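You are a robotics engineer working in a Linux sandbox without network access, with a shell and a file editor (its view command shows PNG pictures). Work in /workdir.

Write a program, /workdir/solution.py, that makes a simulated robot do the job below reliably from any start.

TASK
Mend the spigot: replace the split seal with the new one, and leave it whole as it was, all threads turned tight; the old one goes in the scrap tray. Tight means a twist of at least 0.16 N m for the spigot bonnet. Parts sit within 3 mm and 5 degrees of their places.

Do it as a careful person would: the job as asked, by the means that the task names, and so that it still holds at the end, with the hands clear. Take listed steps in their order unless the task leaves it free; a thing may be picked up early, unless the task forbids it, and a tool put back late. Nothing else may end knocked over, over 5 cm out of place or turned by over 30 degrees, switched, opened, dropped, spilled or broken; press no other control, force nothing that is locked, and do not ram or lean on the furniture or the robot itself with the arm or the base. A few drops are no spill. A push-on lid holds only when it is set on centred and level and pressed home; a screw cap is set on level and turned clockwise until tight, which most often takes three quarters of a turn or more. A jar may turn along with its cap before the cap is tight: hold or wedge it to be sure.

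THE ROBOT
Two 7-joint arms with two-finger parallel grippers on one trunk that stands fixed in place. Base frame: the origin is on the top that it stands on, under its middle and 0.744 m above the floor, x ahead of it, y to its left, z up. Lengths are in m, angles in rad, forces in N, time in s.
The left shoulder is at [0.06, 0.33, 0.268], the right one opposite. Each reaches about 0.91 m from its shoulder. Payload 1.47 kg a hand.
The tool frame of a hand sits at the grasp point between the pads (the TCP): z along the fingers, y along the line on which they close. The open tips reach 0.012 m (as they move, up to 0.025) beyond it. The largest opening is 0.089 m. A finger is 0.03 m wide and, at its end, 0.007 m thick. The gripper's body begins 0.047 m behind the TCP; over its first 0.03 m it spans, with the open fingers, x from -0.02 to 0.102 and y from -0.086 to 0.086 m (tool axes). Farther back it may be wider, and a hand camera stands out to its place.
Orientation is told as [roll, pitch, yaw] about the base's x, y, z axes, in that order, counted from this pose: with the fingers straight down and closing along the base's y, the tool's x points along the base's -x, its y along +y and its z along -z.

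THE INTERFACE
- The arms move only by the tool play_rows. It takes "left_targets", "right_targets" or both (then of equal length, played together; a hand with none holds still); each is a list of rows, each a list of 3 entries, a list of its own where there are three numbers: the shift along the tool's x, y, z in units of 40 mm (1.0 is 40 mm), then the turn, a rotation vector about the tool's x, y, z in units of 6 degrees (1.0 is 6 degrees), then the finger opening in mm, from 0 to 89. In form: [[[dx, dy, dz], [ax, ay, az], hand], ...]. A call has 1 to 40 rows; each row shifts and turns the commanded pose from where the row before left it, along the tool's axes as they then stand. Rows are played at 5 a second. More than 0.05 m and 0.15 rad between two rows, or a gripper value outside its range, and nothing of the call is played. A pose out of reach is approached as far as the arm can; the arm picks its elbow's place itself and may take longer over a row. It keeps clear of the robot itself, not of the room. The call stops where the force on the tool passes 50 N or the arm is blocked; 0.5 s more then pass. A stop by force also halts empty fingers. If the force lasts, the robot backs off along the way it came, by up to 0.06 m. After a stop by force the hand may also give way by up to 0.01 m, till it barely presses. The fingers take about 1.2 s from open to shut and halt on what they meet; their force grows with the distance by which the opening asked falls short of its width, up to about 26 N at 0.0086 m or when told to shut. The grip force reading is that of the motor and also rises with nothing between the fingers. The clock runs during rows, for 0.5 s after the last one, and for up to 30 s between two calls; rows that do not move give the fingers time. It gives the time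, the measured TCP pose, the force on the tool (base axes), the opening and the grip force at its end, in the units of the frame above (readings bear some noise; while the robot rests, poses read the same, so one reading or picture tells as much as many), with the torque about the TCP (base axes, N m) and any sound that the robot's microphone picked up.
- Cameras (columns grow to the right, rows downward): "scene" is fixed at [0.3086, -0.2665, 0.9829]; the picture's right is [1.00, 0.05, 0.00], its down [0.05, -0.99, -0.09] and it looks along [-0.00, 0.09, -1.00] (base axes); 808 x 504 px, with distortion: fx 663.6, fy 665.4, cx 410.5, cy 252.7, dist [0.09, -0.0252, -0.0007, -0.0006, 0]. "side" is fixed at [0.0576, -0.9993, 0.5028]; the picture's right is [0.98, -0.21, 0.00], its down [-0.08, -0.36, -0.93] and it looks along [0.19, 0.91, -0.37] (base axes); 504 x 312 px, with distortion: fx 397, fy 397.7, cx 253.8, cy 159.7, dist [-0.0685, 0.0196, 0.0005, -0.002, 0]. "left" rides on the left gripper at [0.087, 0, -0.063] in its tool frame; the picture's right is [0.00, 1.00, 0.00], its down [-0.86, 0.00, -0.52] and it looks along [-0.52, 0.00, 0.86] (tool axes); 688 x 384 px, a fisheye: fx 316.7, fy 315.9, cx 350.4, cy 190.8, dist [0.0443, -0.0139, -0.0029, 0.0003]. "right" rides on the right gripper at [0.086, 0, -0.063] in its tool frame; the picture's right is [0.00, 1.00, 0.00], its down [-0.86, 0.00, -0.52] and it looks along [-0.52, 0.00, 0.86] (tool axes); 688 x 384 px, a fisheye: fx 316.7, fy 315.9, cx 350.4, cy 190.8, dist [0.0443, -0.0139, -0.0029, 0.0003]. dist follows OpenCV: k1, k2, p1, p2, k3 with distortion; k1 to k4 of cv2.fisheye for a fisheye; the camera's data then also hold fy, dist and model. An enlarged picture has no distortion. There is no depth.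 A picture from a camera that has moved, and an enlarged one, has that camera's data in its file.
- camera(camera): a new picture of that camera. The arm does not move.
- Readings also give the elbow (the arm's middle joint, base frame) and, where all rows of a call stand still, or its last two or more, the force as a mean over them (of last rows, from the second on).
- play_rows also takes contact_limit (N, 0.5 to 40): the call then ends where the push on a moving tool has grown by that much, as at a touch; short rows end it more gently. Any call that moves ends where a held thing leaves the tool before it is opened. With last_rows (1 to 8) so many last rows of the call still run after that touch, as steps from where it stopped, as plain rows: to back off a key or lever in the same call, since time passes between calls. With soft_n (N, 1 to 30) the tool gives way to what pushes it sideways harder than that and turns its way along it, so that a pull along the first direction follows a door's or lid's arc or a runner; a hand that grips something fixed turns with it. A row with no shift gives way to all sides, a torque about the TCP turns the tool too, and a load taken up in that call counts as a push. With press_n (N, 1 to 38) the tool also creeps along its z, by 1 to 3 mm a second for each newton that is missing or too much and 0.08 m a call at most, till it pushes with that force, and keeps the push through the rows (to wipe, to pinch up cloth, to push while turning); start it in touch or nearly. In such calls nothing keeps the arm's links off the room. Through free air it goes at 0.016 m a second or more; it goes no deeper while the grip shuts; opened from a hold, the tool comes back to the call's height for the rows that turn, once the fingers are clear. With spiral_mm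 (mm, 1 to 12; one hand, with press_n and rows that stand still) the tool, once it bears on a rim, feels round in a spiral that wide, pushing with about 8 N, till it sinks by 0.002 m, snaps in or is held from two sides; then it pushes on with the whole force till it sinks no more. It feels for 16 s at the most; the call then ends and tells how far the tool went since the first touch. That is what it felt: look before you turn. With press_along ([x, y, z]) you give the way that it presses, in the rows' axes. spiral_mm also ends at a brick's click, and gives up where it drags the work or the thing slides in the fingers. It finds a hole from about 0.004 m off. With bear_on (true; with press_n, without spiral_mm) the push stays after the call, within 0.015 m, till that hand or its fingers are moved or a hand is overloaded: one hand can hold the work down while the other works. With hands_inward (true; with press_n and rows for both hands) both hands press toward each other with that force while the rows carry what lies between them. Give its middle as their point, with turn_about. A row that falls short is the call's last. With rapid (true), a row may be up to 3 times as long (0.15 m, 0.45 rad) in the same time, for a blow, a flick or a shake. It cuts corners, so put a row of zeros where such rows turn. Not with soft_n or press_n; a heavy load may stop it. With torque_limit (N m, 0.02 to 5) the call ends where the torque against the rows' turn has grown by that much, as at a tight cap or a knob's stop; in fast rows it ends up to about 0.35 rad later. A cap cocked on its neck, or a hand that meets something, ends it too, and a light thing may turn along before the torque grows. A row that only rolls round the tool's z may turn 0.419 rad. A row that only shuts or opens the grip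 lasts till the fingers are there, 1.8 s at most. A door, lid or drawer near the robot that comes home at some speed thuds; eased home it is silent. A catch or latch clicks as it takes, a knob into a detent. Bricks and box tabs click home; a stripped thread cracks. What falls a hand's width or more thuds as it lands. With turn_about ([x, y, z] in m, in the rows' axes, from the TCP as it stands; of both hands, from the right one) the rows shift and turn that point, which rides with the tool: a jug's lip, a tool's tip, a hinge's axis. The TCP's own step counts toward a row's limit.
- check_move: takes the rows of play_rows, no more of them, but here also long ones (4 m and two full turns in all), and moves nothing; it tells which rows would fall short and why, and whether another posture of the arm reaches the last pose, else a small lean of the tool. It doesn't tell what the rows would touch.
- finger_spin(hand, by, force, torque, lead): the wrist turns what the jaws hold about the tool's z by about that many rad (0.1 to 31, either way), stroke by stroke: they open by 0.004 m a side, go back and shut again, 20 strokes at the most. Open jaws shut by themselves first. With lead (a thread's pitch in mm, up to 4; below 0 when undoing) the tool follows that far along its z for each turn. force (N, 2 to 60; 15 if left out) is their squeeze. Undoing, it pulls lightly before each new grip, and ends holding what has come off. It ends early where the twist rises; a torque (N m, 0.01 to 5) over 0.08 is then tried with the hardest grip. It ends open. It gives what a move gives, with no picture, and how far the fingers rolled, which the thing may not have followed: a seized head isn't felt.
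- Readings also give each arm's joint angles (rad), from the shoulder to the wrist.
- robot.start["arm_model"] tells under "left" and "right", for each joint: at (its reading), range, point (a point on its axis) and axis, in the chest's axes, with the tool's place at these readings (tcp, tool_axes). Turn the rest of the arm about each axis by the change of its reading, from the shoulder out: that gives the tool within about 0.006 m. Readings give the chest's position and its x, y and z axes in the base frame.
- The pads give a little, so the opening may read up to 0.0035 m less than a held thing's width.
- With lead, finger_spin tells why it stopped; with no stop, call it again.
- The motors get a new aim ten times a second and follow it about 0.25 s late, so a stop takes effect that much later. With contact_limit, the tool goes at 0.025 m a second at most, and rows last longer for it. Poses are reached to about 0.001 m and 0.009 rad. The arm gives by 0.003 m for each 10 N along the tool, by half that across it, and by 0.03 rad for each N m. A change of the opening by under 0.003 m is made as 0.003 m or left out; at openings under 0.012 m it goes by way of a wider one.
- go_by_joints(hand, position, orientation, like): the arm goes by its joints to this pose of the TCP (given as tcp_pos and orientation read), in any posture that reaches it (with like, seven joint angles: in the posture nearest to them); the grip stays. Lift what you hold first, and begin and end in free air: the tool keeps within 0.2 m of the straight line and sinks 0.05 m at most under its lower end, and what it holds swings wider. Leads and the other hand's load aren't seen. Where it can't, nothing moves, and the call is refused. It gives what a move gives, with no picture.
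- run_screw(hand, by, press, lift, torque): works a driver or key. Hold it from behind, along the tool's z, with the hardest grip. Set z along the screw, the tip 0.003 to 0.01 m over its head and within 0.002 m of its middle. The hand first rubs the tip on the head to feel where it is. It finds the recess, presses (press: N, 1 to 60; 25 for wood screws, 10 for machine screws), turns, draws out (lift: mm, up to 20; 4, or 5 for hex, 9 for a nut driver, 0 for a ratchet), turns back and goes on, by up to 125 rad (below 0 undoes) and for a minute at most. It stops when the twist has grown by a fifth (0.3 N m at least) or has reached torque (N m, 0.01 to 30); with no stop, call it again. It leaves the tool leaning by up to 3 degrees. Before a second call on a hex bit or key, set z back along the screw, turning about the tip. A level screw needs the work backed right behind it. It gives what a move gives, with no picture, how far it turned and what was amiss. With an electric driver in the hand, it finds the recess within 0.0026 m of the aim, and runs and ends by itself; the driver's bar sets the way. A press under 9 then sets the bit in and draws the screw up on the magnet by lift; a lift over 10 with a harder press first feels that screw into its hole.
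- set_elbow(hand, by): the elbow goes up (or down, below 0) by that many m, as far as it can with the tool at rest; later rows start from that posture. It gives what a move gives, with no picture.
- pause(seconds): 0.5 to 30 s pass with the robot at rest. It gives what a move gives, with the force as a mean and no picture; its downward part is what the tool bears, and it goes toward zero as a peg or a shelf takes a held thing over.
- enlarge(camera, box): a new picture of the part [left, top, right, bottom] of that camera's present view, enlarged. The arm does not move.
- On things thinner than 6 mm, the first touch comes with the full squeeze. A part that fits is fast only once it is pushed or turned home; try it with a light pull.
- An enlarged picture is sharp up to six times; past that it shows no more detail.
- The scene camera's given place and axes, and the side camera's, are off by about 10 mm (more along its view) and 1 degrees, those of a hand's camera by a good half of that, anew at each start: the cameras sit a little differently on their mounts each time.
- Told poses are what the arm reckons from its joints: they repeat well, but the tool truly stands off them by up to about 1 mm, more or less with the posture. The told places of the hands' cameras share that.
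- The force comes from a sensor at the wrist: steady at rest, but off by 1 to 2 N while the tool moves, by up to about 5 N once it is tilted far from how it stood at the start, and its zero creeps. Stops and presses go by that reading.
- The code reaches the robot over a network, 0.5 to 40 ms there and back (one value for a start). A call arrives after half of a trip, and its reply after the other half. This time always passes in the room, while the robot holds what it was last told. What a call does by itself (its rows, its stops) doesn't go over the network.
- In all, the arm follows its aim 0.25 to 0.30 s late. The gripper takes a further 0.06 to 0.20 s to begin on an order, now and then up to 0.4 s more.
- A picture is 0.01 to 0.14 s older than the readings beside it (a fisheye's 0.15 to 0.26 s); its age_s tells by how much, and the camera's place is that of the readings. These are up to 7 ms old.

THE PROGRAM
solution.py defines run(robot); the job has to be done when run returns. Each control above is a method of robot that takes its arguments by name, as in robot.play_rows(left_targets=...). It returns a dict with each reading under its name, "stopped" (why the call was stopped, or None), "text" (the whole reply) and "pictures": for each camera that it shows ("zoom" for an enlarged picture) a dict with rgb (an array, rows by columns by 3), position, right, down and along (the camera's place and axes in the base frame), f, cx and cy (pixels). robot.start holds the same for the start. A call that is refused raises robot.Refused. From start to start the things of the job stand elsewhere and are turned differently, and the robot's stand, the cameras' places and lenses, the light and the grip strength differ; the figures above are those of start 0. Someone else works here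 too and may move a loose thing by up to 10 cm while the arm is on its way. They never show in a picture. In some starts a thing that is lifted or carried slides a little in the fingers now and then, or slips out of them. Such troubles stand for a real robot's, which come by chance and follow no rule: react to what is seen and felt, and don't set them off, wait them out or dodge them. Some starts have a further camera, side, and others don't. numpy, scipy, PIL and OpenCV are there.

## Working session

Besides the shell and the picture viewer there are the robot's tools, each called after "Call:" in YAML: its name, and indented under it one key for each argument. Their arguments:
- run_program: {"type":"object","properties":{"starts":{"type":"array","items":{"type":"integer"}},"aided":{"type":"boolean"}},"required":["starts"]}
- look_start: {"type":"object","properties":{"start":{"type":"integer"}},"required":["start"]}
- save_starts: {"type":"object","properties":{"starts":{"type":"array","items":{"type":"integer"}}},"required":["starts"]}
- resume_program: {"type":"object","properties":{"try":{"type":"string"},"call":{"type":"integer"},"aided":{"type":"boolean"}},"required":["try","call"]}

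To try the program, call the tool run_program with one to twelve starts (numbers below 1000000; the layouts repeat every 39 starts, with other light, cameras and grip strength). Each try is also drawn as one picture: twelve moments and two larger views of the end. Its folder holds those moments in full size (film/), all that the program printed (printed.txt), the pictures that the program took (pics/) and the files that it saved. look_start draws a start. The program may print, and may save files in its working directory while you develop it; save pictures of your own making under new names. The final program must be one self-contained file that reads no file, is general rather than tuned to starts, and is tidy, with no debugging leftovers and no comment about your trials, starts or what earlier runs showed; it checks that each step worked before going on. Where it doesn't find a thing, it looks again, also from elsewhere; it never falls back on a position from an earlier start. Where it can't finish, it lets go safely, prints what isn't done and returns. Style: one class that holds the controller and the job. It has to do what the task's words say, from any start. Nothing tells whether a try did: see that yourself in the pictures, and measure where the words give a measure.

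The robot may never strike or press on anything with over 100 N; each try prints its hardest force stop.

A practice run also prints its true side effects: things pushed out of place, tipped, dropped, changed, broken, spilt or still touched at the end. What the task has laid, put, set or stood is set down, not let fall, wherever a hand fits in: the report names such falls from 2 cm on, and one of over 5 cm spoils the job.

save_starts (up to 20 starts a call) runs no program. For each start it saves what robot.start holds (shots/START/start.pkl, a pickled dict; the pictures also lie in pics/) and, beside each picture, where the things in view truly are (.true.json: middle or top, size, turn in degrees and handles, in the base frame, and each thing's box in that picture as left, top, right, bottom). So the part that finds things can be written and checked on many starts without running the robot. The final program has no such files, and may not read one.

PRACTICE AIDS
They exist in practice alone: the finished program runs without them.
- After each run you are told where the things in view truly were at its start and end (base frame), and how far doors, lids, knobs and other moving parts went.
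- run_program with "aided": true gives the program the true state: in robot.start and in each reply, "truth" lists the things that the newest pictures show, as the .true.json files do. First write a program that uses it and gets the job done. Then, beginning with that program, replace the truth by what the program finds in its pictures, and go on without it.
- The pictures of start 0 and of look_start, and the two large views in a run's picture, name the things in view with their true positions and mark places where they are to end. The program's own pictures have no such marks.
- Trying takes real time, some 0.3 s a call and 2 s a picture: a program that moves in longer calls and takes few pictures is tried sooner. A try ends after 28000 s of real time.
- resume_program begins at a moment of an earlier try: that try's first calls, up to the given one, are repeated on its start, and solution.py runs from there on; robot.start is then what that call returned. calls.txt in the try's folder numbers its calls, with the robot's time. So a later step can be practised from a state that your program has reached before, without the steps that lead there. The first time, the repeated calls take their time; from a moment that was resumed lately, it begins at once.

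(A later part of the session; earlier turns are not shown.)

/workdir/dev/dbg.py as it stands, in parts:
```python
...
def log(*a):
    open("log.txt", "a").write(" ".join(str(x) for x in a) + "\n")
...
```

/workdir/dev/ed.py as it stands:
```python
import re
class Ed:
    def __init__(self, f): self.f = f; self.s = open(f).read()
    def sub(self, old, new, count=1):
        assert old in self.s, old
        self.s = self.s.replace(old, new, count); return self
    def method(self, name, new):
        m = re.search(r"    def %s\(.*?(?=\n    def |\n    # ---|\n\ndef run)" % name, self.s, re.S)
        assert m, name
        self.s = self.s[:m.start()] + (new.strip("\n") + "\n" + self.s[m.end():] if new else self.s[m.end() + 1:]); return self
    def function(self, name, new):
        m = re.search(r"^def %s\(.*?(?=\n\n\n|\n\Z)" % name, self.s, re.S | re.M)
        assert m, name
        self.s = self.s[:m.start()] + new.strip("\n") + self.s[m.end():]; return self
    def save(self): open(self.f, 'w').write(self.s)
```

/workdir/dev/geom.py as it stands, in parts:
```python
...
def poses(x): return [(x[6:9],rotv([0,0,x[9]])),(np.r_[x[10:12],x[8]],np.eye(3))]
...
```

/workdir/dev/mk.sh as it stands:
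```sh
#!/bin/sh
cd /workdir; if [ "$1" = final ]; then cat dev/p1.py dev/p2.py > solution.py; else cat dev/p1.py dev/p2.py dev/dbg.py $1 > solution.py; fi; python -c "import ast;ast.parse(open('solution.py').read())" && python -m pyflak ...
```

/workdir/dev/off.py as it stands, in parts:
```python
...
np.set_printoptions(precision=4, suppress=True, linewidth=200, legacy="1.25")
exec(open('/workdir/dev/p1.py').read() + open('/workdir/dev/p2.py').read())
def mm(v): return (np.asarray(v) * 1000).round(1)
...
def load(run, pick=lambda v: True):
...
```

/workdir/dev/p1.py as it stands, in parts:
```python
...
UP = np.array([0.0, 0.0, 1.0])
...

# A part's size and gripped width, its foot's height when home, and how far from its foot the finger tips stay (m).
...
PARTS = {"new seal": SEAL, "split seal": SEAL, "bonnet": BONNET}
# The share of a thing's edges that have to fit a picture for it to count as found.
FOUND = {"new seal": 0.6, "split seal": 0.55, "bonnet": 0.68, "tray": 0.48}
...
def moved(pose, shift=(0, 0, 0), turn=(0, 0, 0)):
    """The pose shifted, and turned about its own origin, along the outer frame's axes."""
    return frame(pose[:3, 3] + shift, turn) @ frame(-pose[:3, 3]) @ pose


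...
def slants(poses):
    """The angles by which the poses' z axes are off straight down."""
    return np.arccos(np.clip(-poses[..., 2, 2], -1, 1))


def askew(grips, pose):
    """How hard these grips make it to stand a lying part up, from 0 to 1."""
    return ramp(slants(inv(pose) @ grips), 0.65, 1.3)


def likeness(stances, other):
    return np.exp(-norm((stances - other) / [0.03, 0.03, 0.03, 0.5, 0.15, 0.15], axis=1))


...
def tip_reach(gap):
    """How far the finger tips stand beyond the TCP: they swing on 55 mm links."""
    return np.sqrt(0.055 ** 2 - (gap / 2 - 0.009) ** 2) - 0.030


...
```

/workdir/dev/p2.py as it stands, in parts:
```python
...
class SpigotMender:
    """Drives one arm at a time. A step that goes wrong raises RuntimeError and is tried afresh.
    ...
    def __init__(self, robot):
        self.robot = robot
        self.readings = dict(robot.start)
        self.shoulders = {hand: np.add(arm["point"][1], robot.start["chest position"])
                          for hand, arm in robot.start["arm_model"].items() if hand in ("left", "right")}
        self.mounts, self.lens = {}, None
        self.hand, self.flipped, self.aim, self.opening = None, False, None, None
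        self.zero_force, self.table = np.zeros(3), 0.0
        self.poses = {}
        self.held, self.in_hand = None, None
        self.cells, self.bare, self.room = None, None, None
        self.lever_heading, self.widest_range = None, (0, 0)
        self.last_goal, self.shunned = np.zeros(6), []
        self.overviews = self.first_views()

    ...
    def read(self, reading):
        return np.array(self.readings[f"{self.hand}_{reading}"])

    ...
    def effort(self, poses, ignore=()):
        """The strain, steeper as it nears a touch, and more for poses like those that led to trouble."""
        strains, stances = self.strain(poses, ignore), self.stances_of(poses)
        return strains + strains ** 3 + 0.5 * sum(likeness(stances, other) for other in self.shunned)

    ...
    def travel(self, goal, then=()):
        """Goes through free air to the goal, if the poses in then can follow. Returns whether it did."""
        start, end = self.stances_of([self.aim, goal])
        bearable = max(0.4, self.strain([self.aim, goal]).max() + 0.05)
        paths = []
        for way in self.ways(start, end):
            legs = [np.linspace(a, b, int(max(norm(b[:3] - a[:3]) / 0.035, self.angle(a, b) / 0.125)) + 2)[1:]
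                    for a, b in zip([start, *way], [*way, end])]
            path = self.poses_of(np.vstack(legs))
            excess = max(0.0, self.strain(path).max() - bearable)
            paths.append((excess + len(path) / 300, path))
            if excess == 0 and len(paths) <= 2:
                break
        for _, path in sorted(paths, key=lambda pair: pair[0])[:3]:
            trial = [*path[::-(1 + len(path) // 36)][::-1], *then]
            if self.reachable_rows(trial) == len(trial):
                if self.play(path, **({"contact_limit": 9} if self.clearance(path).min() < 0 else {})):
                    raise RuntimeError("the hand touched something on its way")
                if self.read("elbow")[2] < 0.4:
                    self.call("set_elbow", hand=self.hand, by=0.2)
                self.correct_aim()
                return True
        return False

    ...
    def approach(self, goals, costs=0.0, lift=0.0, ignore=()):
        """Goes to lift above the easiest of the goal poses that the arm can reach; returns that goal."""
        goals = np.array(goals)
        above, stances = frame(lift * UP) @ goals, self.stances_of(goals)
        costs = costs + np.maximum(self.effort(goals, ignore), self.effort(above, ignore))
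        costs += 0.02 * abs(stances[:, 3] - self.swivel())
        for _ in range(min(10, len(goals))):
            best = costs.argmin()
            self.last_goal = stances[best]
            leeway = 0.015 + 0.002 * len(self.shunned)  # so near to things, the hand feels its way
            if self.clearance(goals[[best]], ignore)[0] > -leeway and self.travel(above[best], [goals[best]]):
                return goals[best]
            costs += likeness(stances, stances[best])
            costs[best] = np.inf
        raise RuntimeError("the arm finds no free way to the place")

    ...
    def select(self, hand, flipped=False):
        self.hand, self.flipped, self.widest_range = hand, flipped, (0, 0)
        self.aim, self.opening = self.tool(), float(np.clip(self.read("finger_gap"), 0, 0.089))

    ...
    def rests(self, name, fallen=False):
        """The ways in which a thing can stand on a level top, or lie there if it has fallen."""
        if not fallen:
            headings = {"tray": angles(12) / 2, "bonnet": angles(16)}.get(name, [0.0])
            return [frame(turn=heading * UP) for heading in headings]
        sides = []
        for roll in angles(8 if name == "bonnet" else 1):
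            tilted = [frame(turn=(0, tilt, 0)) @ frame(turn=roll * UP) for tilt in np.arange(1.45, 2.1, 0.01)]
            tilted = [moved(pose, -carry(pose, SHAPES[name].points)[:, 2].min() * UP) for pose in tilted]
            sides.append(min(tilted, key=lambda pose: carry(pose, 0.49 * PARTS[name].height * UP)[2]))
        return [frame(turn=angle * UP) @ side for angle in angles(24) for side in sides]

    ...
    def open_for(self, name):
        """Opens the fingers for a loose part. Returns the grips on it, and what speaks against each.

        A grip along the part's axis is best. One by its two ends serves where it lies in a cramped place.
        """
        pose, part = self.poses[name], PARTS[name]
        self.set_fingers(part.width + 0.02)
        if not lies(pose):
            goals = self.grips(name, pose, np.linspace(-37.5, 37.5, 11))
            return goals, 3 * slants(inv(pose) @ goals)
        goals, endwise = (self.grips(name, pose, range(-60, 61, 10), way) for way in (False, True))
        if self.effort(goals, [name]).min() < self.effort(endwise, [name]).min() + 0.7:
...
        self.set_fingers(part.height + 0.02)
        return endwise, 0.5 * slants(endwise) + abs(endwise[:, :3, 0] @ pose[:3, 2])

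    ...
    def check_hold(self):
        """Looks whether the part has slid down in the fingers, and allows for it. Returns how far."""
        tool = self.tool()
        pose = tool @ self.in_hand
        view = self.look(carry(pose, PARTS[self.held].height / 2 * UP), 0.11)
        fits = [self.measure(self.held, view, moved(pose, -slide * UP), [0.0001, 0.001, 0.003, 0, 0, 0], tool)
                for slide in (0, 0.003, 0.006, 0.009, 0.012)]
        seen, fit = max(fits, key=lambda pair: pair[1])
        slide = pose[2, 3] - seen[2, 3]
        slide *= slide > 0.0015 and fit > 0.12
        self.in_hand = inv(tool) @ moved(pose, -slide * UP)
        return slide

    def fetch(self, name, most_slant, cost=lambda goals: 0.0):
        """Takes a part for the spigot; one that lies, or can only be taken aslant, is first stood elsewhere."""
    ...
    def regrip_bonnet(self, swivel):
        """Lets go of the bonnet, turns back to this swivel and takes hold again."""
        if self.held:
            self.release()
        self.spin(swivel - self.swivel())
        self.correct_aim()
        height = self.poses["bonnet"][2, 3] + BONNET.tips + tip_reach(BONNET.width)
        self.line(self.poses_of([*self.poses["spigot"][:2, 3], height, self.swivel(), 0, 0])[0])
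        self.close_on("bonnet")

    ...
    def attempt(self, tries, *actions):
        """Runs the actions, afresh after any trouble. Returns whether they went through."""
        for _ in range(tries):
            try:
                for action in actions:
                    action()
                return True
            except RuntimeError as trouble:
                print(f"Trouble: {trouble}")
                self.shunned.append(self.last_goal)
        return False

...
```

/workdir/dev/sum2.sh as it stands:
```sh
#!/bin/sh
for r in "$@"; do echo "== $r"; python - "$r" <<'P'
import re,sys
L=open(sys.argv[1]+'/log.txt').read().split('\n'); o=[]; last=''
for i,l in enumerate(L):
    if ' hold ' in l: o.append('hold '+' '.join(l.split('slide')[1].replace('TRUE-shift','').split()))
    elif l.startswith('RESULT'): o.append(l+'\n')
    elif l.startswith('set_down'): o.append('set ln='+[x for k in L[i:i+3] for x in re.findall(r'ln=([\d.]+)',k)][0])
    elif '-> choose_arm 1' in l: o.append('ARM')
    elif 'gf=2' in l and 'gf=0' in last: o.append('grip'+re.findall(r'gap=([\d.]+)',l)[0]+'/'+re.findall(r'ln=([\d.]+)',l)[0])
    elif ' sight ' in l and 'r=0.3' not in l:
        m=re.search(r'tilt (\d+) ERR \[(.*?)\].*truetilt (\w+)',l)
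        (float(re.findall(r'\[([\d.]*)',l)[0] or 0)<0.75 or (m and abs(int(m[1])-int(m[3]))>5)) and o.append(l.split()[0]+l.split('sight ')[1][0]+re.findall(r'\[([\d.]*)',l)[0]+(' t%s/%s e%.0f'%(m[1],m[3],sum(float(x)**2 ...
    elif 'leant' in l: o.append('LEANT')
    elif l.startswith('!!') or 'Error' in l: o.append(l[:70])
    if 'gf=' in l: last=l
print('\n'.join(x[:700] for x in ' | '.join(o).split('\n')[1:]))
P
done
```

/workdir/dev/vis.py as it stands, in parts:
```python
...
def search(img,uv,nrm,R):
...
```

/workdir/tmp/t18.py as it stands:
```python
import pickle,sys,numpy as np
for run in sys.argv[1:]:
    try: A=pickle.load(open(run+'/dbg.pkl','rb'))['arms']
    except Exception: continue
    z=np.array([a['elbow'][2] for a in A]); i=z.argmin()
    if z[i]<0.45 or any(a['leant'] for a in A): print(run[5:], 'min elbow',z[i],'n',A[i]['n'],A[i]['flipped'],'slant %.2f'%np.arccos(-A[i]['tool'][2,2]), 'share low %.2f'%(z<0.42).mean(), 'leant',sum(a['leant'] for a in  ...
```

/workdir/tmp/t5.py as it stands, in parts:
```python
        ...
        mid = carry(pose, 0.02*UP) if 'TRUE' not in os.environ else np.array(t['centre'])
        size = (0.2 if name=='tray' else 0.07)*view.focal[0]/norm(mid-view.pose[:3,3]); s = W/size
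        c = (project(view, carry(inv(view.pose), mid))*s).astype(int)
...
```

```bash
cd /workdir && python - <<'E'
import pickle,re
for r in ('26','22','36'):
    A=pickle.load(open(f'/workdir/runs/036_start{r}/dbg.pkl','rb'))['arms']
    ns=[int(re.search(r'#(\d+)',l)[1]) for l in open(f'/workdir/runs/036_start{r}/log.txt') if "'by'" in l]
    print([(A[i-1]['elbow'][2],a['elbow'][2],A[i+1]['elbow'][2]) for i,a in enumerate(A) if a['n'] in ns])
E
grep "check" runs/036_start26/log.txt | sed 's/.*(row[^:]*: //; s/; short.*//' | sort | uniq -c
```

```text
[(0.3719, 0.387, 0.328), (0.375, 0.381, 0.327), (0.3788, 0.4241, 0.4038), (0.3929, 0.3929, 0.3929), (0.3952, 0.3952, 0.3952), (0.396, 0.396, 0.396), (0.3952, 0.3952, 0.5131), (0.3881, 0.456, 0.456), (0.3939, 0.403, 0.378), (0.3901, 0.3901, 0.3359)]
[(0.365, 0.429, 0.4279)]
[(0.258, 0.4208, 0.4201)]
      1 joint 2, 6, 7 at its end (1 is at the shoulder)
      1 joint 2, 7 at its end (1 is at the shoulder)
      2 joint 3, 5 at its end (1 is at the shoulder)
      1 joint 3, 5, 7 at its end (1 is at the shoulder)
      2 joint 3, 7 at its end (1 is at the shoulder)
      2 joint 3.. at its end (1 is at the shoulder)
      2 joint 6, 7 at its end (1 is at the shoulder)
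      5 joint 6.. at its end (1 is at the shoulder)
      9 the arm would meet the other arm
      1 the arm would meet the robot's body
```

```bash
cd /workdir && cat > tmp/e.py <<'E'
import sys; sys.path.insert(0,'dev')
from ed import Ed
e=Ed('dev/p1.py')
e.sub('''# A part's size and gripped width, its foot's height when home, and how far from its foot the finger tips stay (m).
SEAL = SimpleNamespace(height=0.043, radius=0.011, width=0.012, home=0.058, tips=0.0285)
BONNET = SimpleNamespace(height=0.062, radius=0.020, width=0.040, home=0.073, tips=0.003)
''','''# A part's size and gripped width, its foot's height when home, and how far from its foot
# its weight is centred and the finger tips stay (m).
SEAL = SimpleNamespace(height=0.043, radius=0.011, width=0.012, home=0.058, centre=0.016, tips=0.0285)
BONNET = SimpleNamespace(height=0.062, radius=0.020, width=0.040, home=0.073, centre=0.030, tips=0.003)
''').save()
e=Ed('dev/p2.py')
e.sub('0.49 * PARTS[name].height * UP','PARTS[name].centre * UP')
e.sub('''            return goals, slants(goals) if name == "split seal" else askew(goals, pose)
''','''            return goals, slants(goals) if name == "split seal" else askew(goals, pose) + 0.25 * slants(goals)
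''')
e.sub('self.read("elbow")[2] < 0.4:','self.read("elbow")[2] < 0.35:')
e.sub('''        self.last_goal, self.shunned = np.zeros(6), []
''','''        self.last_goal, self.shunned, self.troubles = np.zeros(6), [], 0
''')
e.sub('''            leeway = 0.015 + 0.002 * len(self.shunned)  # so near to things, the hand feels its way
''','')
e.sub('''        for _ in range(min(10, len(goals))):
''','''        leeway = 0.015 + 0.002 * self.troubles  # so near to things, the hand feels its way
        for _ in range(min(10, len(goals))):
''')
e.sub('''            costs += likeness(stances, stances[best])
''','''            self.shunned.append(stances[best])
            costs += likeness(stances, stances[best])
''')
e.sub('''        for _ in range(tries):
''','''        for self.troubles in range(tries):
''')
e.sub('''        self.hand, self.flipped, self.widest_range = hand, flipped, (0, 0)
''','''        self.hand, self.flipped, self.widest_range, self.shunned = hand, flipped, (0, 0), []
''')
e.save()
E
python tmp/e.py; python - <<'E'
exec(open('/workdir/dev/off.py').read())
m=SpigotMender.__new__(SpigotMender)
for n in ('new seal','bonnet'): print([round(np.degrees(np.arccos(p[2,2]))) for p in m.rests(n,True)[:8]])
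E
dev/mk.sh dev/h_drop.py
```

```text
[86, 86, 86, 86, 86, 86, 86, 86]
[117, 107, 103, 102, 109, 102, 103, 107]
1546 solution.py
```

Call:
run_program:
  starts: [0,13,36,9]
  aided: true

```text
start 0: the program ran to its end; ended at 906 s after 577 calls; force stops 0; side effects: none; picture: runs/037_start0/film.png
truly, at the start (base frame, m): new seal middle [0.325, -0.323, 0.018], turned 71.0 degrees; spigot bonnet middle [0.26, -0.196, 0.1], turned -81.0 degrees; scrap tray top [0.201, -0.321, 0.0], turned -156.0 degrees; leaflet middle [0.498, -0.128, 0.129], turned -63.0 degrees; portion ring middle [0.38, 0.118, 0.003], turned -81.0 degrees
truly, at the end (base frame, m): new seal middle [0.325, -0.323, 0.018], turned 71.0 degrees; spigot bonnet middle [0.223, -0.037, 0.01], turned 15.0 degrees; split seal middle [0.26, -0.196, 0.076], turned -81.0 degrees; scrap tray top [0.201, -0.321, 0.0], turned -156.0 degrees; leaflet middle [0.498, -0.128, 0.129], turned -63.0 degrees; pump head middle [0.242, 0.157, 0.011], turned 9.0 degrees; portion ring middle [0.38, 0.118, 0.003], turned -81.0 degrees; scrap tray middle [0.201, -0.321, 0.007], turned 24.0 degrees; collar nut middle [0.337, 0.192, 0.008], turned -81.0 degrees; pump plunger middle [0.435, 0.214, 0.048], turned -81.0 degrees; valve ball middle [0.206, 0.282, 0.009], turned -81.0 degrees
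Trouble: the bonnet is no longer where it was
Trouble: the bonnet cannot be taken from above
Trouble: the bonnet cannot be taken from above
Trouble: the bonnet cannot be taken from above
Trouble: the bonnet cannot be taken from above

start 13: the program ran to its end; ended at 385 s after 268 calls; force stops 0; side effects: none; picture: runs/037_start13/film.png
truly, at the start (base frame, m): new seal middle [0.287, -0.223, 0.019], turned 140.0 degrees; spigot bonnet middle [0.263, -0.124, 0.101], turned -77.0 degrees; scrap tray top [0.226, 0.002, 0.002], turned 127.0 degrees; leaflet middle [0.499, -0.053, 0.13], turned -84.0 degrees; scrap tray middle [0.226, 0.002, 0.009], turned -53.0 degrees
truly, at the end (base frame, m): new seal middle [0.287, -0.223, 0.019], turned 140.0 degrees; spigot bonnet middle [0.24, -0.075, 0.017], turned 122.0 degrees; split seal middle [0.263, -0.124, 0.077], turned -77.0 degrees; scrap tray top [0.229, 0.006, 0.002], turned 130.0 degrees; scrap tray middle [0.229, 0.006, 0.009], turned -50.0 degrees; leaflet middle [0.499, -0.053, 0.13], turned -84.0 degrees; portion ring middle [0.365, 0.196, 0.005], turned -77.0 degrees; pump head middle [0.225, 0.226, 0.013], turned 13.0 degrees
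Trouble: the fingers did not close on the bonnet
Trouble: the fingers did not close on the bonnet
Trouble: the fingers did not close on the bonnet
Trouble: the bonnet is no longer where it was
Trouble: the fingers did not close on the bonnet
Trouble: the fingers did not close on the bonnet

start 36: the program ran to its end; ended at 323 s after 303 calls; force stops 0; side effects: none; picture: runs/037_start36/film.png
truly, at the start (base frame, m): new seal middle [0.19, -0.291, 0.018], turned -70.0 degrees; spigot bonnet middle [0.241, -0.147, 0.1], turned -81.0 degrees; scrap tray top [0.146, 0.009, 0.001], turned 123.0 degrees; leaflet middle [0.539, -0.081, 0.129], turned -75.0 degrees; portion ring middle [0.365, 0.165, 0.004], turned -81.0 degrees; scrap tray middle [0.146, 0.009, 0.008], turned -57.0 degrees; pump plunger middle [0.421, 0.26, 0.049], turned -81.0 degrees; collar nut middle [0.323, 0.24, 0.008], turned -81.0 degrees; pump head middle [0.227, 0.205, 0.012], turned 9.0 degrees
truly, at the end (base frame, m): new seal middle [0.13, -0.281, 0.008], turned 49.0 degrees; spigot bonnet middle [0.241, -0.147, 0.1], turned -81.0 degrees; scrap tray top [0.146, 0.009, 0.001], turned 123.0 degrees; scrap tray middle [0.146, 0.009, 0.008], turned -57.0 degrees
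Trouble: the arm finds no free way to the place
Trouble: the arm finds no free way to the place
Trouble: the arm finds no free way to the place
Trouble: the arm finds no free way to the place

start 9: the program ran to its end; ended at 70 s after 85 calls; force stops 0; side effects: none; picture: runs/037_start9/film.png
truly, at the start (base frame, m): new seal middle [0.233, -0.286, 0.015], turned -69.0 degrees; spigot bonnet middle [0.192, -0.144, 0.097], turned -81.0 degrees; scrap tray top [0.257, 0.045, -0.003], turned 103.0 degrees; leaflet middle [0.493, -0.083, 0.126], turned -78.0 degrees; scrap tray middle [0.257, 0.045, 0.004], turned -77.0 degrees
truly, at the end (base frame, m): new seal middle [0.14, -0.317, 0.004], turned -26.0 degrees; spigot bonnet middle [0.192, -0.144, 0.097], turned -81.0 degrees; scrap tray top [0.257, 0.045, -0.003], turned 103.0 degrees; leaflet middle [0.493, -0.083, 0.126], turned -78.0 degrees
Trouble: the arm finds no free way to the place
Trouble: the arm finds no free way to the place
Trouble: the arm finds no free way to the place
Trouble: the arm finds no free way to the place
```

```bash
cd /workdir && dev/sum2.sh runs/037_* | cut -c1-520; python tmp/t18.py runs/037*
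```

```text
== runs/037_start0
 | grip38.4/0.53 | set ln=0.53 | grip38.8/0.88 | set ln=0.87 | grip38.8/1.04 | set ln=0.67 | #158b0.0 t0/0 e86 | !! pick_up the bonnet is no longer where it was | grip39.9/0.00 | hold -0.0 [-0.3 -0.4 -0.3] tilt 0 | RESULT 1 True 84
 | #181b0.21 t108/101 e424 | grip38.4/0.52 | set ln=0.52 | grip38.8/0.88 | set ln=0.63 | grip39.6/0.00 | hold 0.0 [ 1.5 -0.1 0.3] tilt 0 | RESULT 2 True 59
 | grip39.6/0.00 | set ln=0.00 | grip39.6/0.00 | set ln=0.00 | grip39.6/0.00 | set ln=0.00 | grip39.6/0.00 | set ln=0.00 | grip39.6/0.01 | set ln=0.01 | grip39.6/0.00 | set ln=0.00 | grip39.6/0.01 | set ln=0.01 | grip39.6/0.00 | set ln=0.00 | grip39.6/0.00 | set ln=0.00 | grip39.6/0.01 | set ln=0.01 | grip39.6/0.00 | set ln=0.00 | grip39.6/0.00 | set ln=0.00 | grip39.6/0.00 | set ln=0.00 | grip39.6/0.00 | set ln=0.00 | grip39.6/0.01 | set ln=0.01 | grip39.6/0.00 | set ln=0.00 | RESULT 3 False 338

== runs/037_start13
 | grip39.9/0.00 | hold -0.0 [-0.1 -0.5 0.4] tilt 0 | RESULT 1 True 15
 | grip39.6/0.01 | hold -0.0 [-1.2 0.3 1.6] tilt 0 | RESULT 2 True 15
 | grip50.4/0.18 | !! pick_up the fingers did not close on the bonnet | grip26.7/0.87 | !! pick_up the fingers did not close on the bonnet | set ln=0.01 | grip39.9/1.05 | set ln=0.73 | grip39.9/0.00 | hold -0.0 [0.1 0.4 0.8] tilt 0 | RESULT 3 True 84
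 | grip32.1/0.35 | !! pick_up the fingers did not close on the bonnet | #235b0.52 t108/110 e2 | !! pick_up the bonnet is no longer where it was | grip48.9/0.19 | !! pick_up the fingers did not close on the bonnet | grip36.3/0.53 | !! pick_up the fingers did not close on the bonnet | RESULT 4 False 53

== runs/037_start36
 | grip41.8/0.35 | set ln=0.34 | grip20.5/0.87 | set ln=0.63 | grip11.5/0.00 | hold -0.0 [-0.1 0.8 -2. ] tilt 1 | RESULT 1 True 56
 | grip43.1/0.52 | set ln=0.52 | grip20.5/0.70 | set ln=0.54 | grip11.5/0.00 | hold -0.0 [ 1.3 -0.2 -1.8] tilt 1 | RESULT 2 True 68
 | grip20.5/0.87 | set ln=0.63 | grip11.5/0.00 | hold -0.0 [ 1.4 0. -1.1] tilt 1 | RESULT 3 True 35
 | !! pick_up the arm finds no free way to the place | !! pick_up the arm finds no free way to the place | !! pick_up the arm finds no free way to the place | !! pick_up the arm finds no free way to the place | RESULT 4 False 88

== runs/037_start9
 | !! pick_up the arm finds no free way to the place | !! pick_up the arm finds no free way to the place | !! pick_up the arm finds no free way to the place | !! pick_up the arm finds no free way to the place | RESULT 1 False 38

037_start0 min elbow 0.2869 n 139 False slant 1.04 share low 0.01 leant 0
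037_start13 min elbow 0.3779 n 182 False slant 1.05 share low 0.05 leant 0
037_start36 min elbow 0.346 n 148 False slant 0.70 share low 0.11 leant 0
037_start9 min elbow 0.437 n 38 False slant 0.00 share low 0.00 leant 0
```

```bash
cd /workdir && grep "did not close" -B4 runs/037_start13/log.txt | grep "sight" | cut -c1-160; N=$(grep "did not close" -B4 runs/037_start13/log.txt | grep "sight" | sed 's/ *#\([0-9]*\).*/037_13:\1:b/'); sed -i 's/else 0.07)/else 0.07 if "seal" in name else 0.13)/' tmp/t5.py; W=300 python tmp/t5.py $N >/dev/null
```

```text
   #133 sight bonnet r=0.038 [0.99] [176.2 -73.   25.5] tilt 113 ERR [0.6 0.3 1.6] yaw -61 truetilt 113 0.0s
   #148 sight bonnet r=0.038 [0.99] [188.4 -78.2  24.3] tilt 108 ERR [0.7 1.5 1.9] yaw -53 truetilt 108 0.0s
   #220 sight bonnet r=0.038 [0.89] [ 207.9 -104.9   22.2] tilt 100 ERR [0.2 0.8 2. ] yaw -145 truetilt 100 0.0s
   #246 sight bonnet r=0.038 [0.93] [ 207.3 -101.3   24.8] tilt 109 ERR [0.2 0.9 1.4] yaw -90 truetilt 110 0.0s
   #260 sight bonnet r=0.038 [0.99] [205.7 -94.1  23.7] tilt 105 ERR [-0.4  0.8  1.5] yaw -49 truetilt 106 0.0s
```

View /workdir/tmp/m.png

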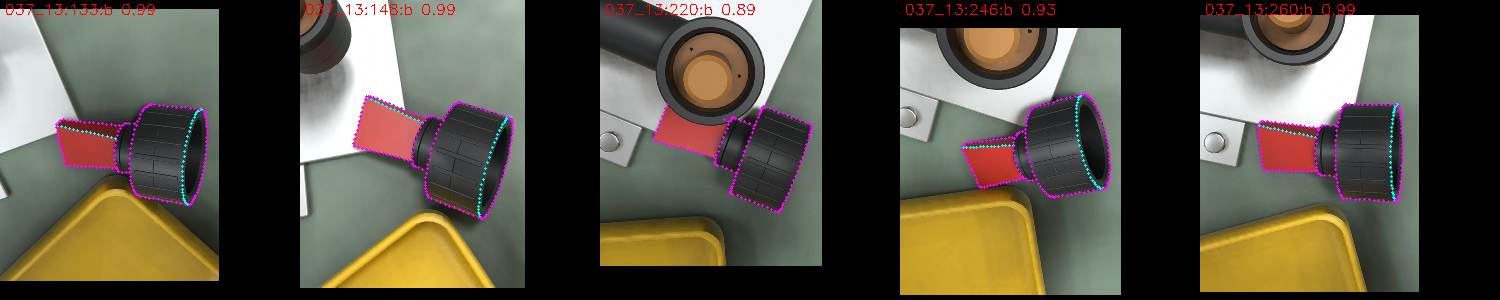

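```bash
cd /workdir && cat > tmp/e.py <<'E'
import sys; sys.path.insert(0,'dev')
from ed import Ed
Ed('dev/p1.py').function('askew','''
def askew(grips, pose):
    """How hard these grips make it to stand a lying part up."""
    return np.interp(slants(inv(pose) @ grips), [0.65, 1.2, 1.3], [0, 0.9, 1.7]) + 0.25 * slants(grips)
''').save()
e=Ed('dev/p2.py')
e.sub('askew(goals, pose) + 0.25 * slants(goals)','askew(goals, pose)')
e.sub('''self.effort(endwise, [name]).min() + 0.7:''','''self.effort(endwise, [name]).min() + (0.7 if part is SEAL else 5):''')
e.save()
E
python tmp/e.py; dev/mk.sh dev/h_drop.py
```

```text
1546 solution.py
```

Call:
run_program:
  starts: [0,13,26,30]
  aided: true

```text
start 0: the program ran to its end; ended at 492 s after 319 calls; force stops 0; side effects: none; picture: runs/038_start0/film.png
truly, at the start (base frame, m): new seal middle [0.325, -0.323, 0.018], turned 71.0 degrees; spigot bonnet middle [0.26, -0.196, 0.1], turned -81.0 degrees; scrap tray top [0.201, -0.321, 0.0], turned -156.0 degrees; leaflet middle [0.498, -0.128, 0.129], turned -63.0 degrees; portion ring middle [0.38, 0.118, 0.003], turned -81.0 degrees
truly, at the end (base frame, m): new seal middle [0.325, -0.323, 0.018], turned 71.0 degrees; spigot bonnet middle [0.17, -0.108, 0.027], turned 172.0 degrees; split seal middle [0.26, -0.196, 0.076], turned -81.0 degrees; scrap tray top [0.201, -0.321, 0.0], turned -156.0 degrees; scrap tray middle [0.201, -0.321, 0.007], turned 24.0 degrees; leaflet middle [0.498, -0.128, 0.129], turned -63.0 degrees; pump head middle [0.242, 0.157, 0.011], turned 9.0 degrees; portion ring middle [0.38, 0.118, 0.003], turned -81.0 degrees; collar nut middle [0.337, 0.192, 0.008], turned -81.0 degrees
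Trouble: the hand touched something on its way down

start 13: the program ran to its end; ended at 436 s after 290 calls; force stops 0; side effects: none; picture: runs/038_start13/film.png
truly, at the start (base frame, m): new seal middle [0.287, -0.223, 0.019], turned 140.0 degrees; spigot bonnet middle [0.263, -0.124, 0.101], turned -77.0 degrees; scrap tray top [0.226, 0.002, 0.002], turned 127.0 degrees; leaflet middle [0.499, -0.053, 0.13], turned -84.0 degrees; scrap tray middle [0.226, 0.002, 0.009], turned -53.0 degrees
truly, at the end (base frame, m): new seal middle [0.287, -0.223, 0.019], turned 140.0 degrees; spigot bonnet middle [0.137, -0.127, 0.029], turned -88.0 degrees; split seal middle [0.263, -0.124, 0.077], turned -77.0 degrees; scrap tray top [0.227, 0.002, 0.002], turned 127.0 degrees; scrap tray middle [0.227, 0.002, 0.009], turned -53.0 degrees; leaflet middle [0.499, -0.053, 0.13], turned -84.0 degrees

start 26: the program ran to its end; ended at 450 s after 283 calls; force stops 0; side effects: none; picture: runs/038_start26/film.png
truly, at the start (base frame, m): new seal middle [0.292, -0.325, 0.018], turned 91.0 degrees; spigot bonnet middle [0.237, -0.173, 0.1], turned -87.0 degrees; scrap tray top [0.112, -0.106, 0.0], turned 68.0 degrees; leaflet middle [0.491, -0.146, 0.129], turned -77.0 degrees; portion ring middle [0.39, 0.126, 0.003], turned -87.0 degrees; pump plunger middle [0.455, 0.215, 0.048], turned -87.0 degrees; collar nut middle [0.356, 0.204, 0.008], turned -87.0 degrees; pump head middle [0.257, 0.179, 0.011], turned 3.0 degrees
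truly, at the end (base frame, m): new seal middle [0.292, -0.325, 0.018], turned 91.0 degrees; spigot bonnet middle [0.269, -0.027, 0.027], turned -46.0 degrees; split seal middle [0.237, -0.173, 0.076], turned -87.0 degrees; scrap tray top [0.108, -0.113, 0.0], turned 62.0 degrees; leaflet middle [0.491, -0.146, 0.129], turned -77.0 degrees; scrap tray middle [0.108, -0.113, 0.007], turned -118.0 degrees; portion ring middle [0.39, 0.126, 0.003], turned -87.0 degrees; pump head middle [0.257, 0.179, 0.011], turned 3.0 degrees; collar nut middle [0.356, 0.204, 0.008], turned -87.0 degrees; pump plunger middle [0.455, 0.215, 0.048], turned -87.0 degrees
Trouble: the hand touched something on its way down

start 30: the program ran to its end; ended at 396 s after 280 calls; force stops 0; side effects: none; picture: runs/038_start30/film.png
truly, at the start (base frame, m): new seal middle [0.197, -0.461, 0.02], turned 109.0 degrees; spigot bonnet middle [0.29, -0.38, 0.102], turned -77.0 degrees; scrap tray top [0.337, -0.219, 0.003], turned 80.0 degrees; pump plunger middle [0.436, 0.041, 0.051], turned -77.0 degrees; portion ring middle [0.388, -0.058, 0.006], turned -77.0 degrees; collar nut middle [0.34, 0.013, 0.01], turned -77.0 degrees; pump head middle [0.247, -0.03, 0.014], turned 13.0 degrees; scrap tray middle [0.337, -0.219, 0.01], turned -100.0 degrees; leaflet middle [0.583, -0.264, 0.131], turned -76.0 degrees; syrup server middle [0.32, 0.141, 0.049], turned -77.0 degrees; valve ball middle [0.203, 0.093, 0.012], turned -77.0 degrees; ball rest middle [0.198, 0.113, 0.003], turned -77.0 degrees; valve ball middle [0.194, 0.132, 0.012], turned -77.0 degrees; leaflet middle [0.601, 0.208, 0.131], turned -77.0 degrees
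truly, at the end (base frame, m): new seal middle [0.21, -0.489, 0.02], turned -92.0 degrees; spigot bonnet middle [0.29, -0.38, 0.102], turned -77.0 degrees; scrap tray top [0.337, -0.219, 0.003], turned 80.0 degrees; pump cylinder middle [0.368, 0.286, 0.05], turned -77.0 degrees; pump spring middle [0.341, 0.357, 0.021], turned -77.0 degrees; leaflet middle [0.601, 0.208, 0.131], turned -77.0 degrees; syrup server middle [0.32, 0.141, 0.049], turned -77.0 degrees; server lid middle [0.223, 0.288, 0.014], turned -77.0 degrees; scrap tray middle [0.337, -0.219, 0.01], turned -100.0 degrees
Trouble: the new seal slipped out of the fingers
```

```bash
cd /workdir && dev/sum2.sh runs/038_* | cut -c1-420; python tmp/t18.py runs/038*
```

```text
== runs/038_start0
 | grip38.4/0.00 | set ln=0.00 | grip38.8/1.05 | set ln=0.66 | grip39.6/0.00 | hold -0.0 [0.2 0.1 0.4] tilt 0 | RESULT 1 True 55
 | #157b0.67 t0/0 e1 | grip39.6/0.27 | set ln=0.27 | grip39.9/0.00 | hold 0.0 [-0.1 -0.4 0.3] tilt 0 | RESULT 2 True 35
 | grip38.4/0.52 | set ln=0.52 | grip38.8/0.87 | set ln=0.71 | grip39.6/0.00 | hold -0.0 [0.8 0.2 0.3] tilt 0 | RESULT 3 True 55
 | !! pick_up the hand touched something on its way down | grip38.4/0.00 | set ln=0.00 | grip38.4/1.04 | set ln=0.54 | grip39.6/0.00 | hold -0.0 [0.3 0.2 0.2] tilt 0 | RESULT 4 True 65
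 | set ln=0.00
== runs/038_start13
 | #92b0.68 t106/106 e2 | grip38.4/0.17 | set ln=0.17 | grip38.7/1.05 | set ln=0.66 | grip39.6/0.00 | hold -0.0 [1. 0.5 0.9] tilt 0 | RESULT 1 True 59
 | grip38.7/0.70 | set ln=0.70 | grip38.7/1.04 | set ln=0.59 | grip39.9/0.00 | hold -0.0 [ 1.1 -0.1 0. ] tilt 0 | RESULT 2 True 55
 | grip38.4/0.00 | hold 12.3 [ 0.1 0.4 14.2] tilt 2 | RESULT 3 True 15
 | grip38.4/0.35 | set ln=0.35 | grip38.7/1.04 | set ln=0.66 | grip39.6/0.00 | hold 0.0 [ 0.9 -0.1 0.5] tilt 0 | RESULT 4 True 55
 | set ln=0.01
== runs/038_start26
 | #98b0.73 t105/106 e1 | !! pick_up the hand touched something on its way down | grip38.4/1.05 | set ln=1.04 | grip38.8/0.70 | set ln=0.70 | grip38.4/1.05 | set ln=0.54 | grip39.6/0.00 | hold -0.0 [ 0.3 0.3 -0. ] tilt 0 | RESULT 1 True 86
 | #187b0.74 t8/8 e4 | grip39.6/0.13 | hold -0.0 [ 0.5 0. -0.3] tilt 9 | RESULT 2 True 15
 | grip38.4/0.70 | set ln=0.70 | grip38.4/1.05 | set ln=0.53 | grip38.4/0.00 | hold 0.0 [ 0.3 0.4 -0.2] tilt 0 | RESULT 3 True 55
 | grip38.4/0.00 | hold 0.0 [ 1.3 -0.5 -0.1] tilt 0 | RESULT 4 True 15
 | set ln=0.01
== runs/038_start30
 | grip42.8/0.53 | !! put_on_table the new seal slipped out of the fingers | grip20.4/0.35 | set ln=0.35 | grip20.4/0.70 | set ln=0.54 | grip11.6/0.00 | hold -0.0 [-0.3 -0.2 -0.5] tilt 0 | RESULT 1 True 89
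 | grip20.4/0.01 | set ln=0.01 | grip20.4/0.70 | set ln=0.54 | grip11.6/0.00 | hold -0.0 [ 0.5 -0.1 0. ] tilt 1 | RESULT 2 True 55
 | grip20.4/1.05 | set ln=0.45 | grip11.6/0.00 | hold 0.0 [ 0.1 -0.1 -0.5] tilt 0 | RESULT 3 True 35
 | grip20.4/1.05 | set ln=0.45 | grip11.6/0.00 | hold -0.0 [0.1 0.6 0.4] tilt 1 | RESULT 4 True 35
 | set ln=0.00
038_start0 min elbow 0.4119 n 284 False slant 1.04 share low 0.01 leant 0
038_start26 min elbow 0.425 n 231 False slant 1.05 share low 0.00 leant 0
038_start30 min elbow 0.385 n 252 True slant 0.45 share low 0.12 leant 0
```

```bash
cd /workdir && cat > tmp/e.py <<'E'
import sys; sys.path.insert(0,'dev')
from ed import Ed
e=Ed('dev/p2.py')
e.sub('''        self.in_hand = inv(tool) @ moved(pose, -slide * UP)
''','''        self.in_hand = inv(tool) @ moved(pose, -slide * UP)
        if slide > 0.008:
            raise RuntimeError(f"the {self.held} has slid too far in the fingers")
''')
e.sub('''        height = self.poses["bonnet"][2, 3] + BONNET.tips + tip_reach(BONNET.width)
''','''        height = max(self.poses["bonnet"][2, 3], self.table + BONNET.home) + BONNET.tips + tip_reach(BONNET.width)
''')
e.save()
E
python tmp/e.py; dev/mk.sh; cp dev/p1.py tmp/p1_039.py; cp dev/p2.py tmp/p2_039.py
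```

```text
1521 solution.py
```

Call:
run_program:
  starts: [42,47,55,56,71,76]
  aided: true

```text
start 42: the program ran to its end; ended at 337 s after 225 calls; force stops 0; side effects: none; picture: runs/039_start42/film.png
truly, at the start (base frame, m): new seal middle [0.183, -0.358, 0.018], turned -168.0 degrees; spigot bonnet middle [0.219, -0.195, 0.1], turned -92.0 degrees; scrap tray top [0.184, -0.027, 0.0], turned 124.0 degrees; leaflet middle [0.464, -0.167, 0.129], turned -93.0 degrees; portion ring middle [0.398, 0.089, 0.003], turned -92.0 degrees; pump plunger middle [0.471, 0.172, 0.048], turned -92.0 degrees; collar nut middle [0.371, 0.17, 0.008], turned -92.0 degrees; pump head middle [0.27, 0.154, 0.011], turned -2.0 degrees; scrap tray middle [0.184, -0.027, 0.007], turned -56.0 degrees
truly, at the end (base frame, m): new seal middle [0.219, -0.195, 0.076], turned -176.0 degrees; spigot bonnet middle [0.219, -0.195, 0.1], turned -92.0 degrees; split seal middle [0.185, -0.027, 0.022], turned -81.0 degrees; scrap tray top [0.184, -0.027, 0.0], turned 124.0 degrees; scrap tray middle [0.184, -0.027, 0.007], turned -56.0 degrees; pump head middle [0.27, 0.154, 0.011], turned -2.0 degrees; leaflet middle [0.464, -0.167, 0.129], turned -93.0 degrees; portion ring middle [0.398, 0.089, 0.003], turned -92.0 degrees; collar nut middle [0.371, 0.17, 0.008], turned -92.0 degrees; valve ball middle [0.259, 0.284, 0.009], turned -92.0 degrees; pump plunger middle [0.471, 0.172, 0.048], turned -92.0 degrees
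The spigot is mended.

start 47: the program ran to its end; ended at 223 s after 134 calls; force stops 0; side effects: none; picture: runs/039_start47/film.png
truly, at the start (base frame, m): new seal middle [0.085, -0.216, 0.02], turned 42.0 degrees; spigot bonnet middle [0.162, -0.242, 0.102], turned -99.0 degrees; scrap tray top [0.117, -0.069, 0.003], turned 64.0 degrees; pump plunger middle [0.457, 0.091, 0.051], turned -99.0 degrees; leaflet middle [0.416, -0.266, 0.131], turned -94.0 degrees; portion ring middle [0.374, 0.018, 0.006], turned -99.0 degrees; collar nut middle [0.357, 0.102, 0.01], turned -99.0 degrees; leaflet middle [0.672, 0.184, 0.131], turned -99.0 degrees; syrup server middle [0.387, 0.229, 0.049], turned -99.0 degrees; pump head middle [0.255, 0.098, 0.014], turned -9.0 degrees
truly, at the end (base frame, m): new seal middle [0.085, -0.216, 0.02], turned 42.0 degrees; spigot bonnet middle [0.162, -0.242, 0.102], turned -99.0 degrees; scrap tray top [0.117, -0.069, 0.003], turned 64.0 degrees; leaflet middle [0.416, -0.266, 0.131], turned -94.0 degrees; scrap tray middle [0.117, -0.069, 0.01], turned -116.0 degrees; portion ring middle [0.374, 0.018, 0.006], turned -99.0 degrees
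Trouble: the hand has no room to turn
Trouble: the hand has no room to turn
Trouble: the hand has no room to turn
Trouble: the hand has no room to turn
Trouble: the hand has no room to turn
Trouble: the hand has no room to turn
Not done: take the bonnet off; put the split seal in the scrap tray; seat the new seal; screw the bonnet on tight; see that the split seal is still in the tray

start 55: the program ran to its end; ended at 550 s after 384 calls; force stops 0; side effects: none; picture: runs/039_start55/film.png
truly, at the start (base frame, m): new seal middle [0.098, -0.217, 0.02], turned -151.0 degrees; spigot bonnet middle [0.169, -0.242, 0.102], turned -102.0 degrees; scrap tray top [0.243, -0.088, 0.003], turned 76.0 degrees; leaflet middle [0.401, -0.258, 0.131], turned -100.0 degrees; pump plunger middle [0.48, 0.077, 0.051], turned -102.0 degrees; portion ring middle [0.394, 0.008, 0.006], turned -102.0 degrees; collar nut middle [0.381, 0.092, 0.01], turned -102.0 degrees; pump head middle [0.279, 0.093, 0.014], turned -12.0 degrees; syrup server middle [0.417, 0.218, 0.049], turned -102.0 degrees; scrap tray middle [0.243, -0.088, 0.01], turned -104.0 degrees
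truly, at the end (base frame, m): new seal middle [0.169, -0.242, 0.078], turned -136.0 degrees; spigot bonnet middle [0.169, -0.242, 0.102], turned -101.0 degrees; split seal middle [0.244, -0.088, 0.024], turned -84.0 degrees; scrap tray top [0.243, -0.088, 0.003], turned 76.0 degrees; scrap tray middle [0.243, -0.088, 0.01], turned -104.0 degrees; leaflet middle [0.401, -0.258, 0.131], turned -100.0 degrees; portion ring middle [0.394, 0.008, 0.006], turned -102.0 degrees; pump head middle [0.279, 0.093, 0.014], turned -12.0 degrees; collar nut middle [0.381, 0.092, 0.01], turned -102.0 degrees; pump plunger middle [0.48, 0.077, 0.051], turned -102.0 degrees; valve ball middle [0.29, 0.223, 0.012], turned -102.0 degrees; syrup server middle [0.417, 0.218, 0.049], turned -102.0 degrees; ball rest middle [0.294, 0.243, 0.003], turned -102.0 degrees
The spigot is mended.

start 56: the program ran to its end; ended at 357 s after 253 calls; force stops 0; side effects: none; picture: runs/039_start56/film.png
truly, at the start (base frame, m): new seal middle [0.216, -0.101, 0.014], turned -8.0 degrees; spigot bonnet middle [0.249, -0.205, 0.095], turned -79.0 degrees; scrap tray top [0.197, -0.348, -0.004], turned 87.0 degrees; leaflet middle [0.527, -0.122, 0.125], turned -78.0 degrees; portion ring middle [0.36, 0.113, -0.001], turned -79.0 degrees; pump plunger middle [0.412, 0.21, 0.044], turned -79.0 degrees; collar nut middle [0.315, 0.186, 0.004], turned -79.0 degrees; scrap tray middle [0.197, -0.348, 0.003], turned -93.0 degrees
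truly, at the end (base frame, m): new seal middle [0.249, -0.204, 0.072], turned -139.0 degrees; spigot bonnet middle [0.249, -0.205, 0.095], turned -77.0 degrees; split seal middle [0.196, -0.35, 0.018], turned -99.0 degrees; scrap tray top [0.198, -0.348, -0.004], turned 87.0 degrees; scrap tray middle [0.198, -0.348, 0.003], turned -93.0 degrees; leaflet middle [0.527, -0.122, 0.125], turned -78.0 degrees
Trouble: the new seal slipped out of the fingers
The spigot is mended.

start 71: the program ran to its end; ended at 41 s after 103 calls; force stops 0; side effects: none; picture: runs/039_start71/film.png
truly, at the start (base frame, m): new seal middle [0.606, 0.803, 0.013], turned 105.0 degrees; spigot bonnet middle [0.724, 0.68, 0.095], turned 128.0 degrees; scrap tray top [0.77, 0.524, -0.004], turned -55.0 degrees; leaflet middle [0.293, 0.046, 0.124], turned -52.0 degrees; leaflet middle [0.69, 0.016, 0.124], turned 128.0 degrees
truly, at the end (base frame, m): new seal middle [0.606, 0.803, 0.013], turned 105.0 degrees; spigot bonnet middle [0.724, 0.68, 0.095], turned 128.0 degrees; scrap tray top [0.77, 0.524, -0.004], turned -55.0 degrees; leaflet middle [0.534, 0.478, 0.124], turned 128.0 degrees; scrap tray middle [0.77, 0.524, 0.003], turned 125.0 degrees; portion ring middle [0.77, 0.347, -0.001], turned 128.0 degrees
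Trouble: the arm finds no free way to the place
Trouble: the arm finds no free way to the place
Trouble: the arm finds no free way to the place
Trouble: the arm finds no free way to the place
Trouble: the arm finds no free way to the place
Trouble: the arm finds no free way to the place
Not done: take the bonnet off; put the split seal in the scrap tray; seat the new seal; screw the bonnet on tight; see that the split seal is still in the tray

start 76: the program ran to its end; ended at 580 s after 401 calls; force stops 0; side effects: none; picture: runs/039_start76/film.png
truly, at the start (base frame, m): new seal middle [0.28, -0.309, 0.015], turned -169.0 degrees; spigot bonnet middle [0.174, -0.231, 0.097], turned -101.0 degrees; scrap tray top [0.053, -0.186, -0.002], turned 142.0 degrees; leaflet middle [0.492, -0.266, 0.126], turned -106.0 degrees; portion ring middle [0.396, 0.021, 0.001], turned -101.0 degrees; pump plunger middle [0.481, 0.091, 0.046], turned -101.0 degrees; collar nut middle [0.382, 0.105, 0.005], turned -101.0 degrees; pump head middle [0.28, 0.105, 0.009], turned -11.0 degrees; syrup server middle [0.417, 0.231, 0.044], turned -101.0 degrees
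truly, at the end (base frame, m): new seal middle [0.174, -0.231, 0.073], turned 5.0 degrees; spigot bonnet middle [0.174, -0.231, 0.097], turned -103.0 degrees; split seal middle [0.054, -0.185, 0.019], turned -41.0 degrees; scrap tray top [0.053, -0.187, -0.002], turned 142.0 degrees; scrap tray middle [0.053, -0.187, 0.005], turned -38.0 degrees
Trouble: the new seal is no longer where it was
The spigot is mended.
```

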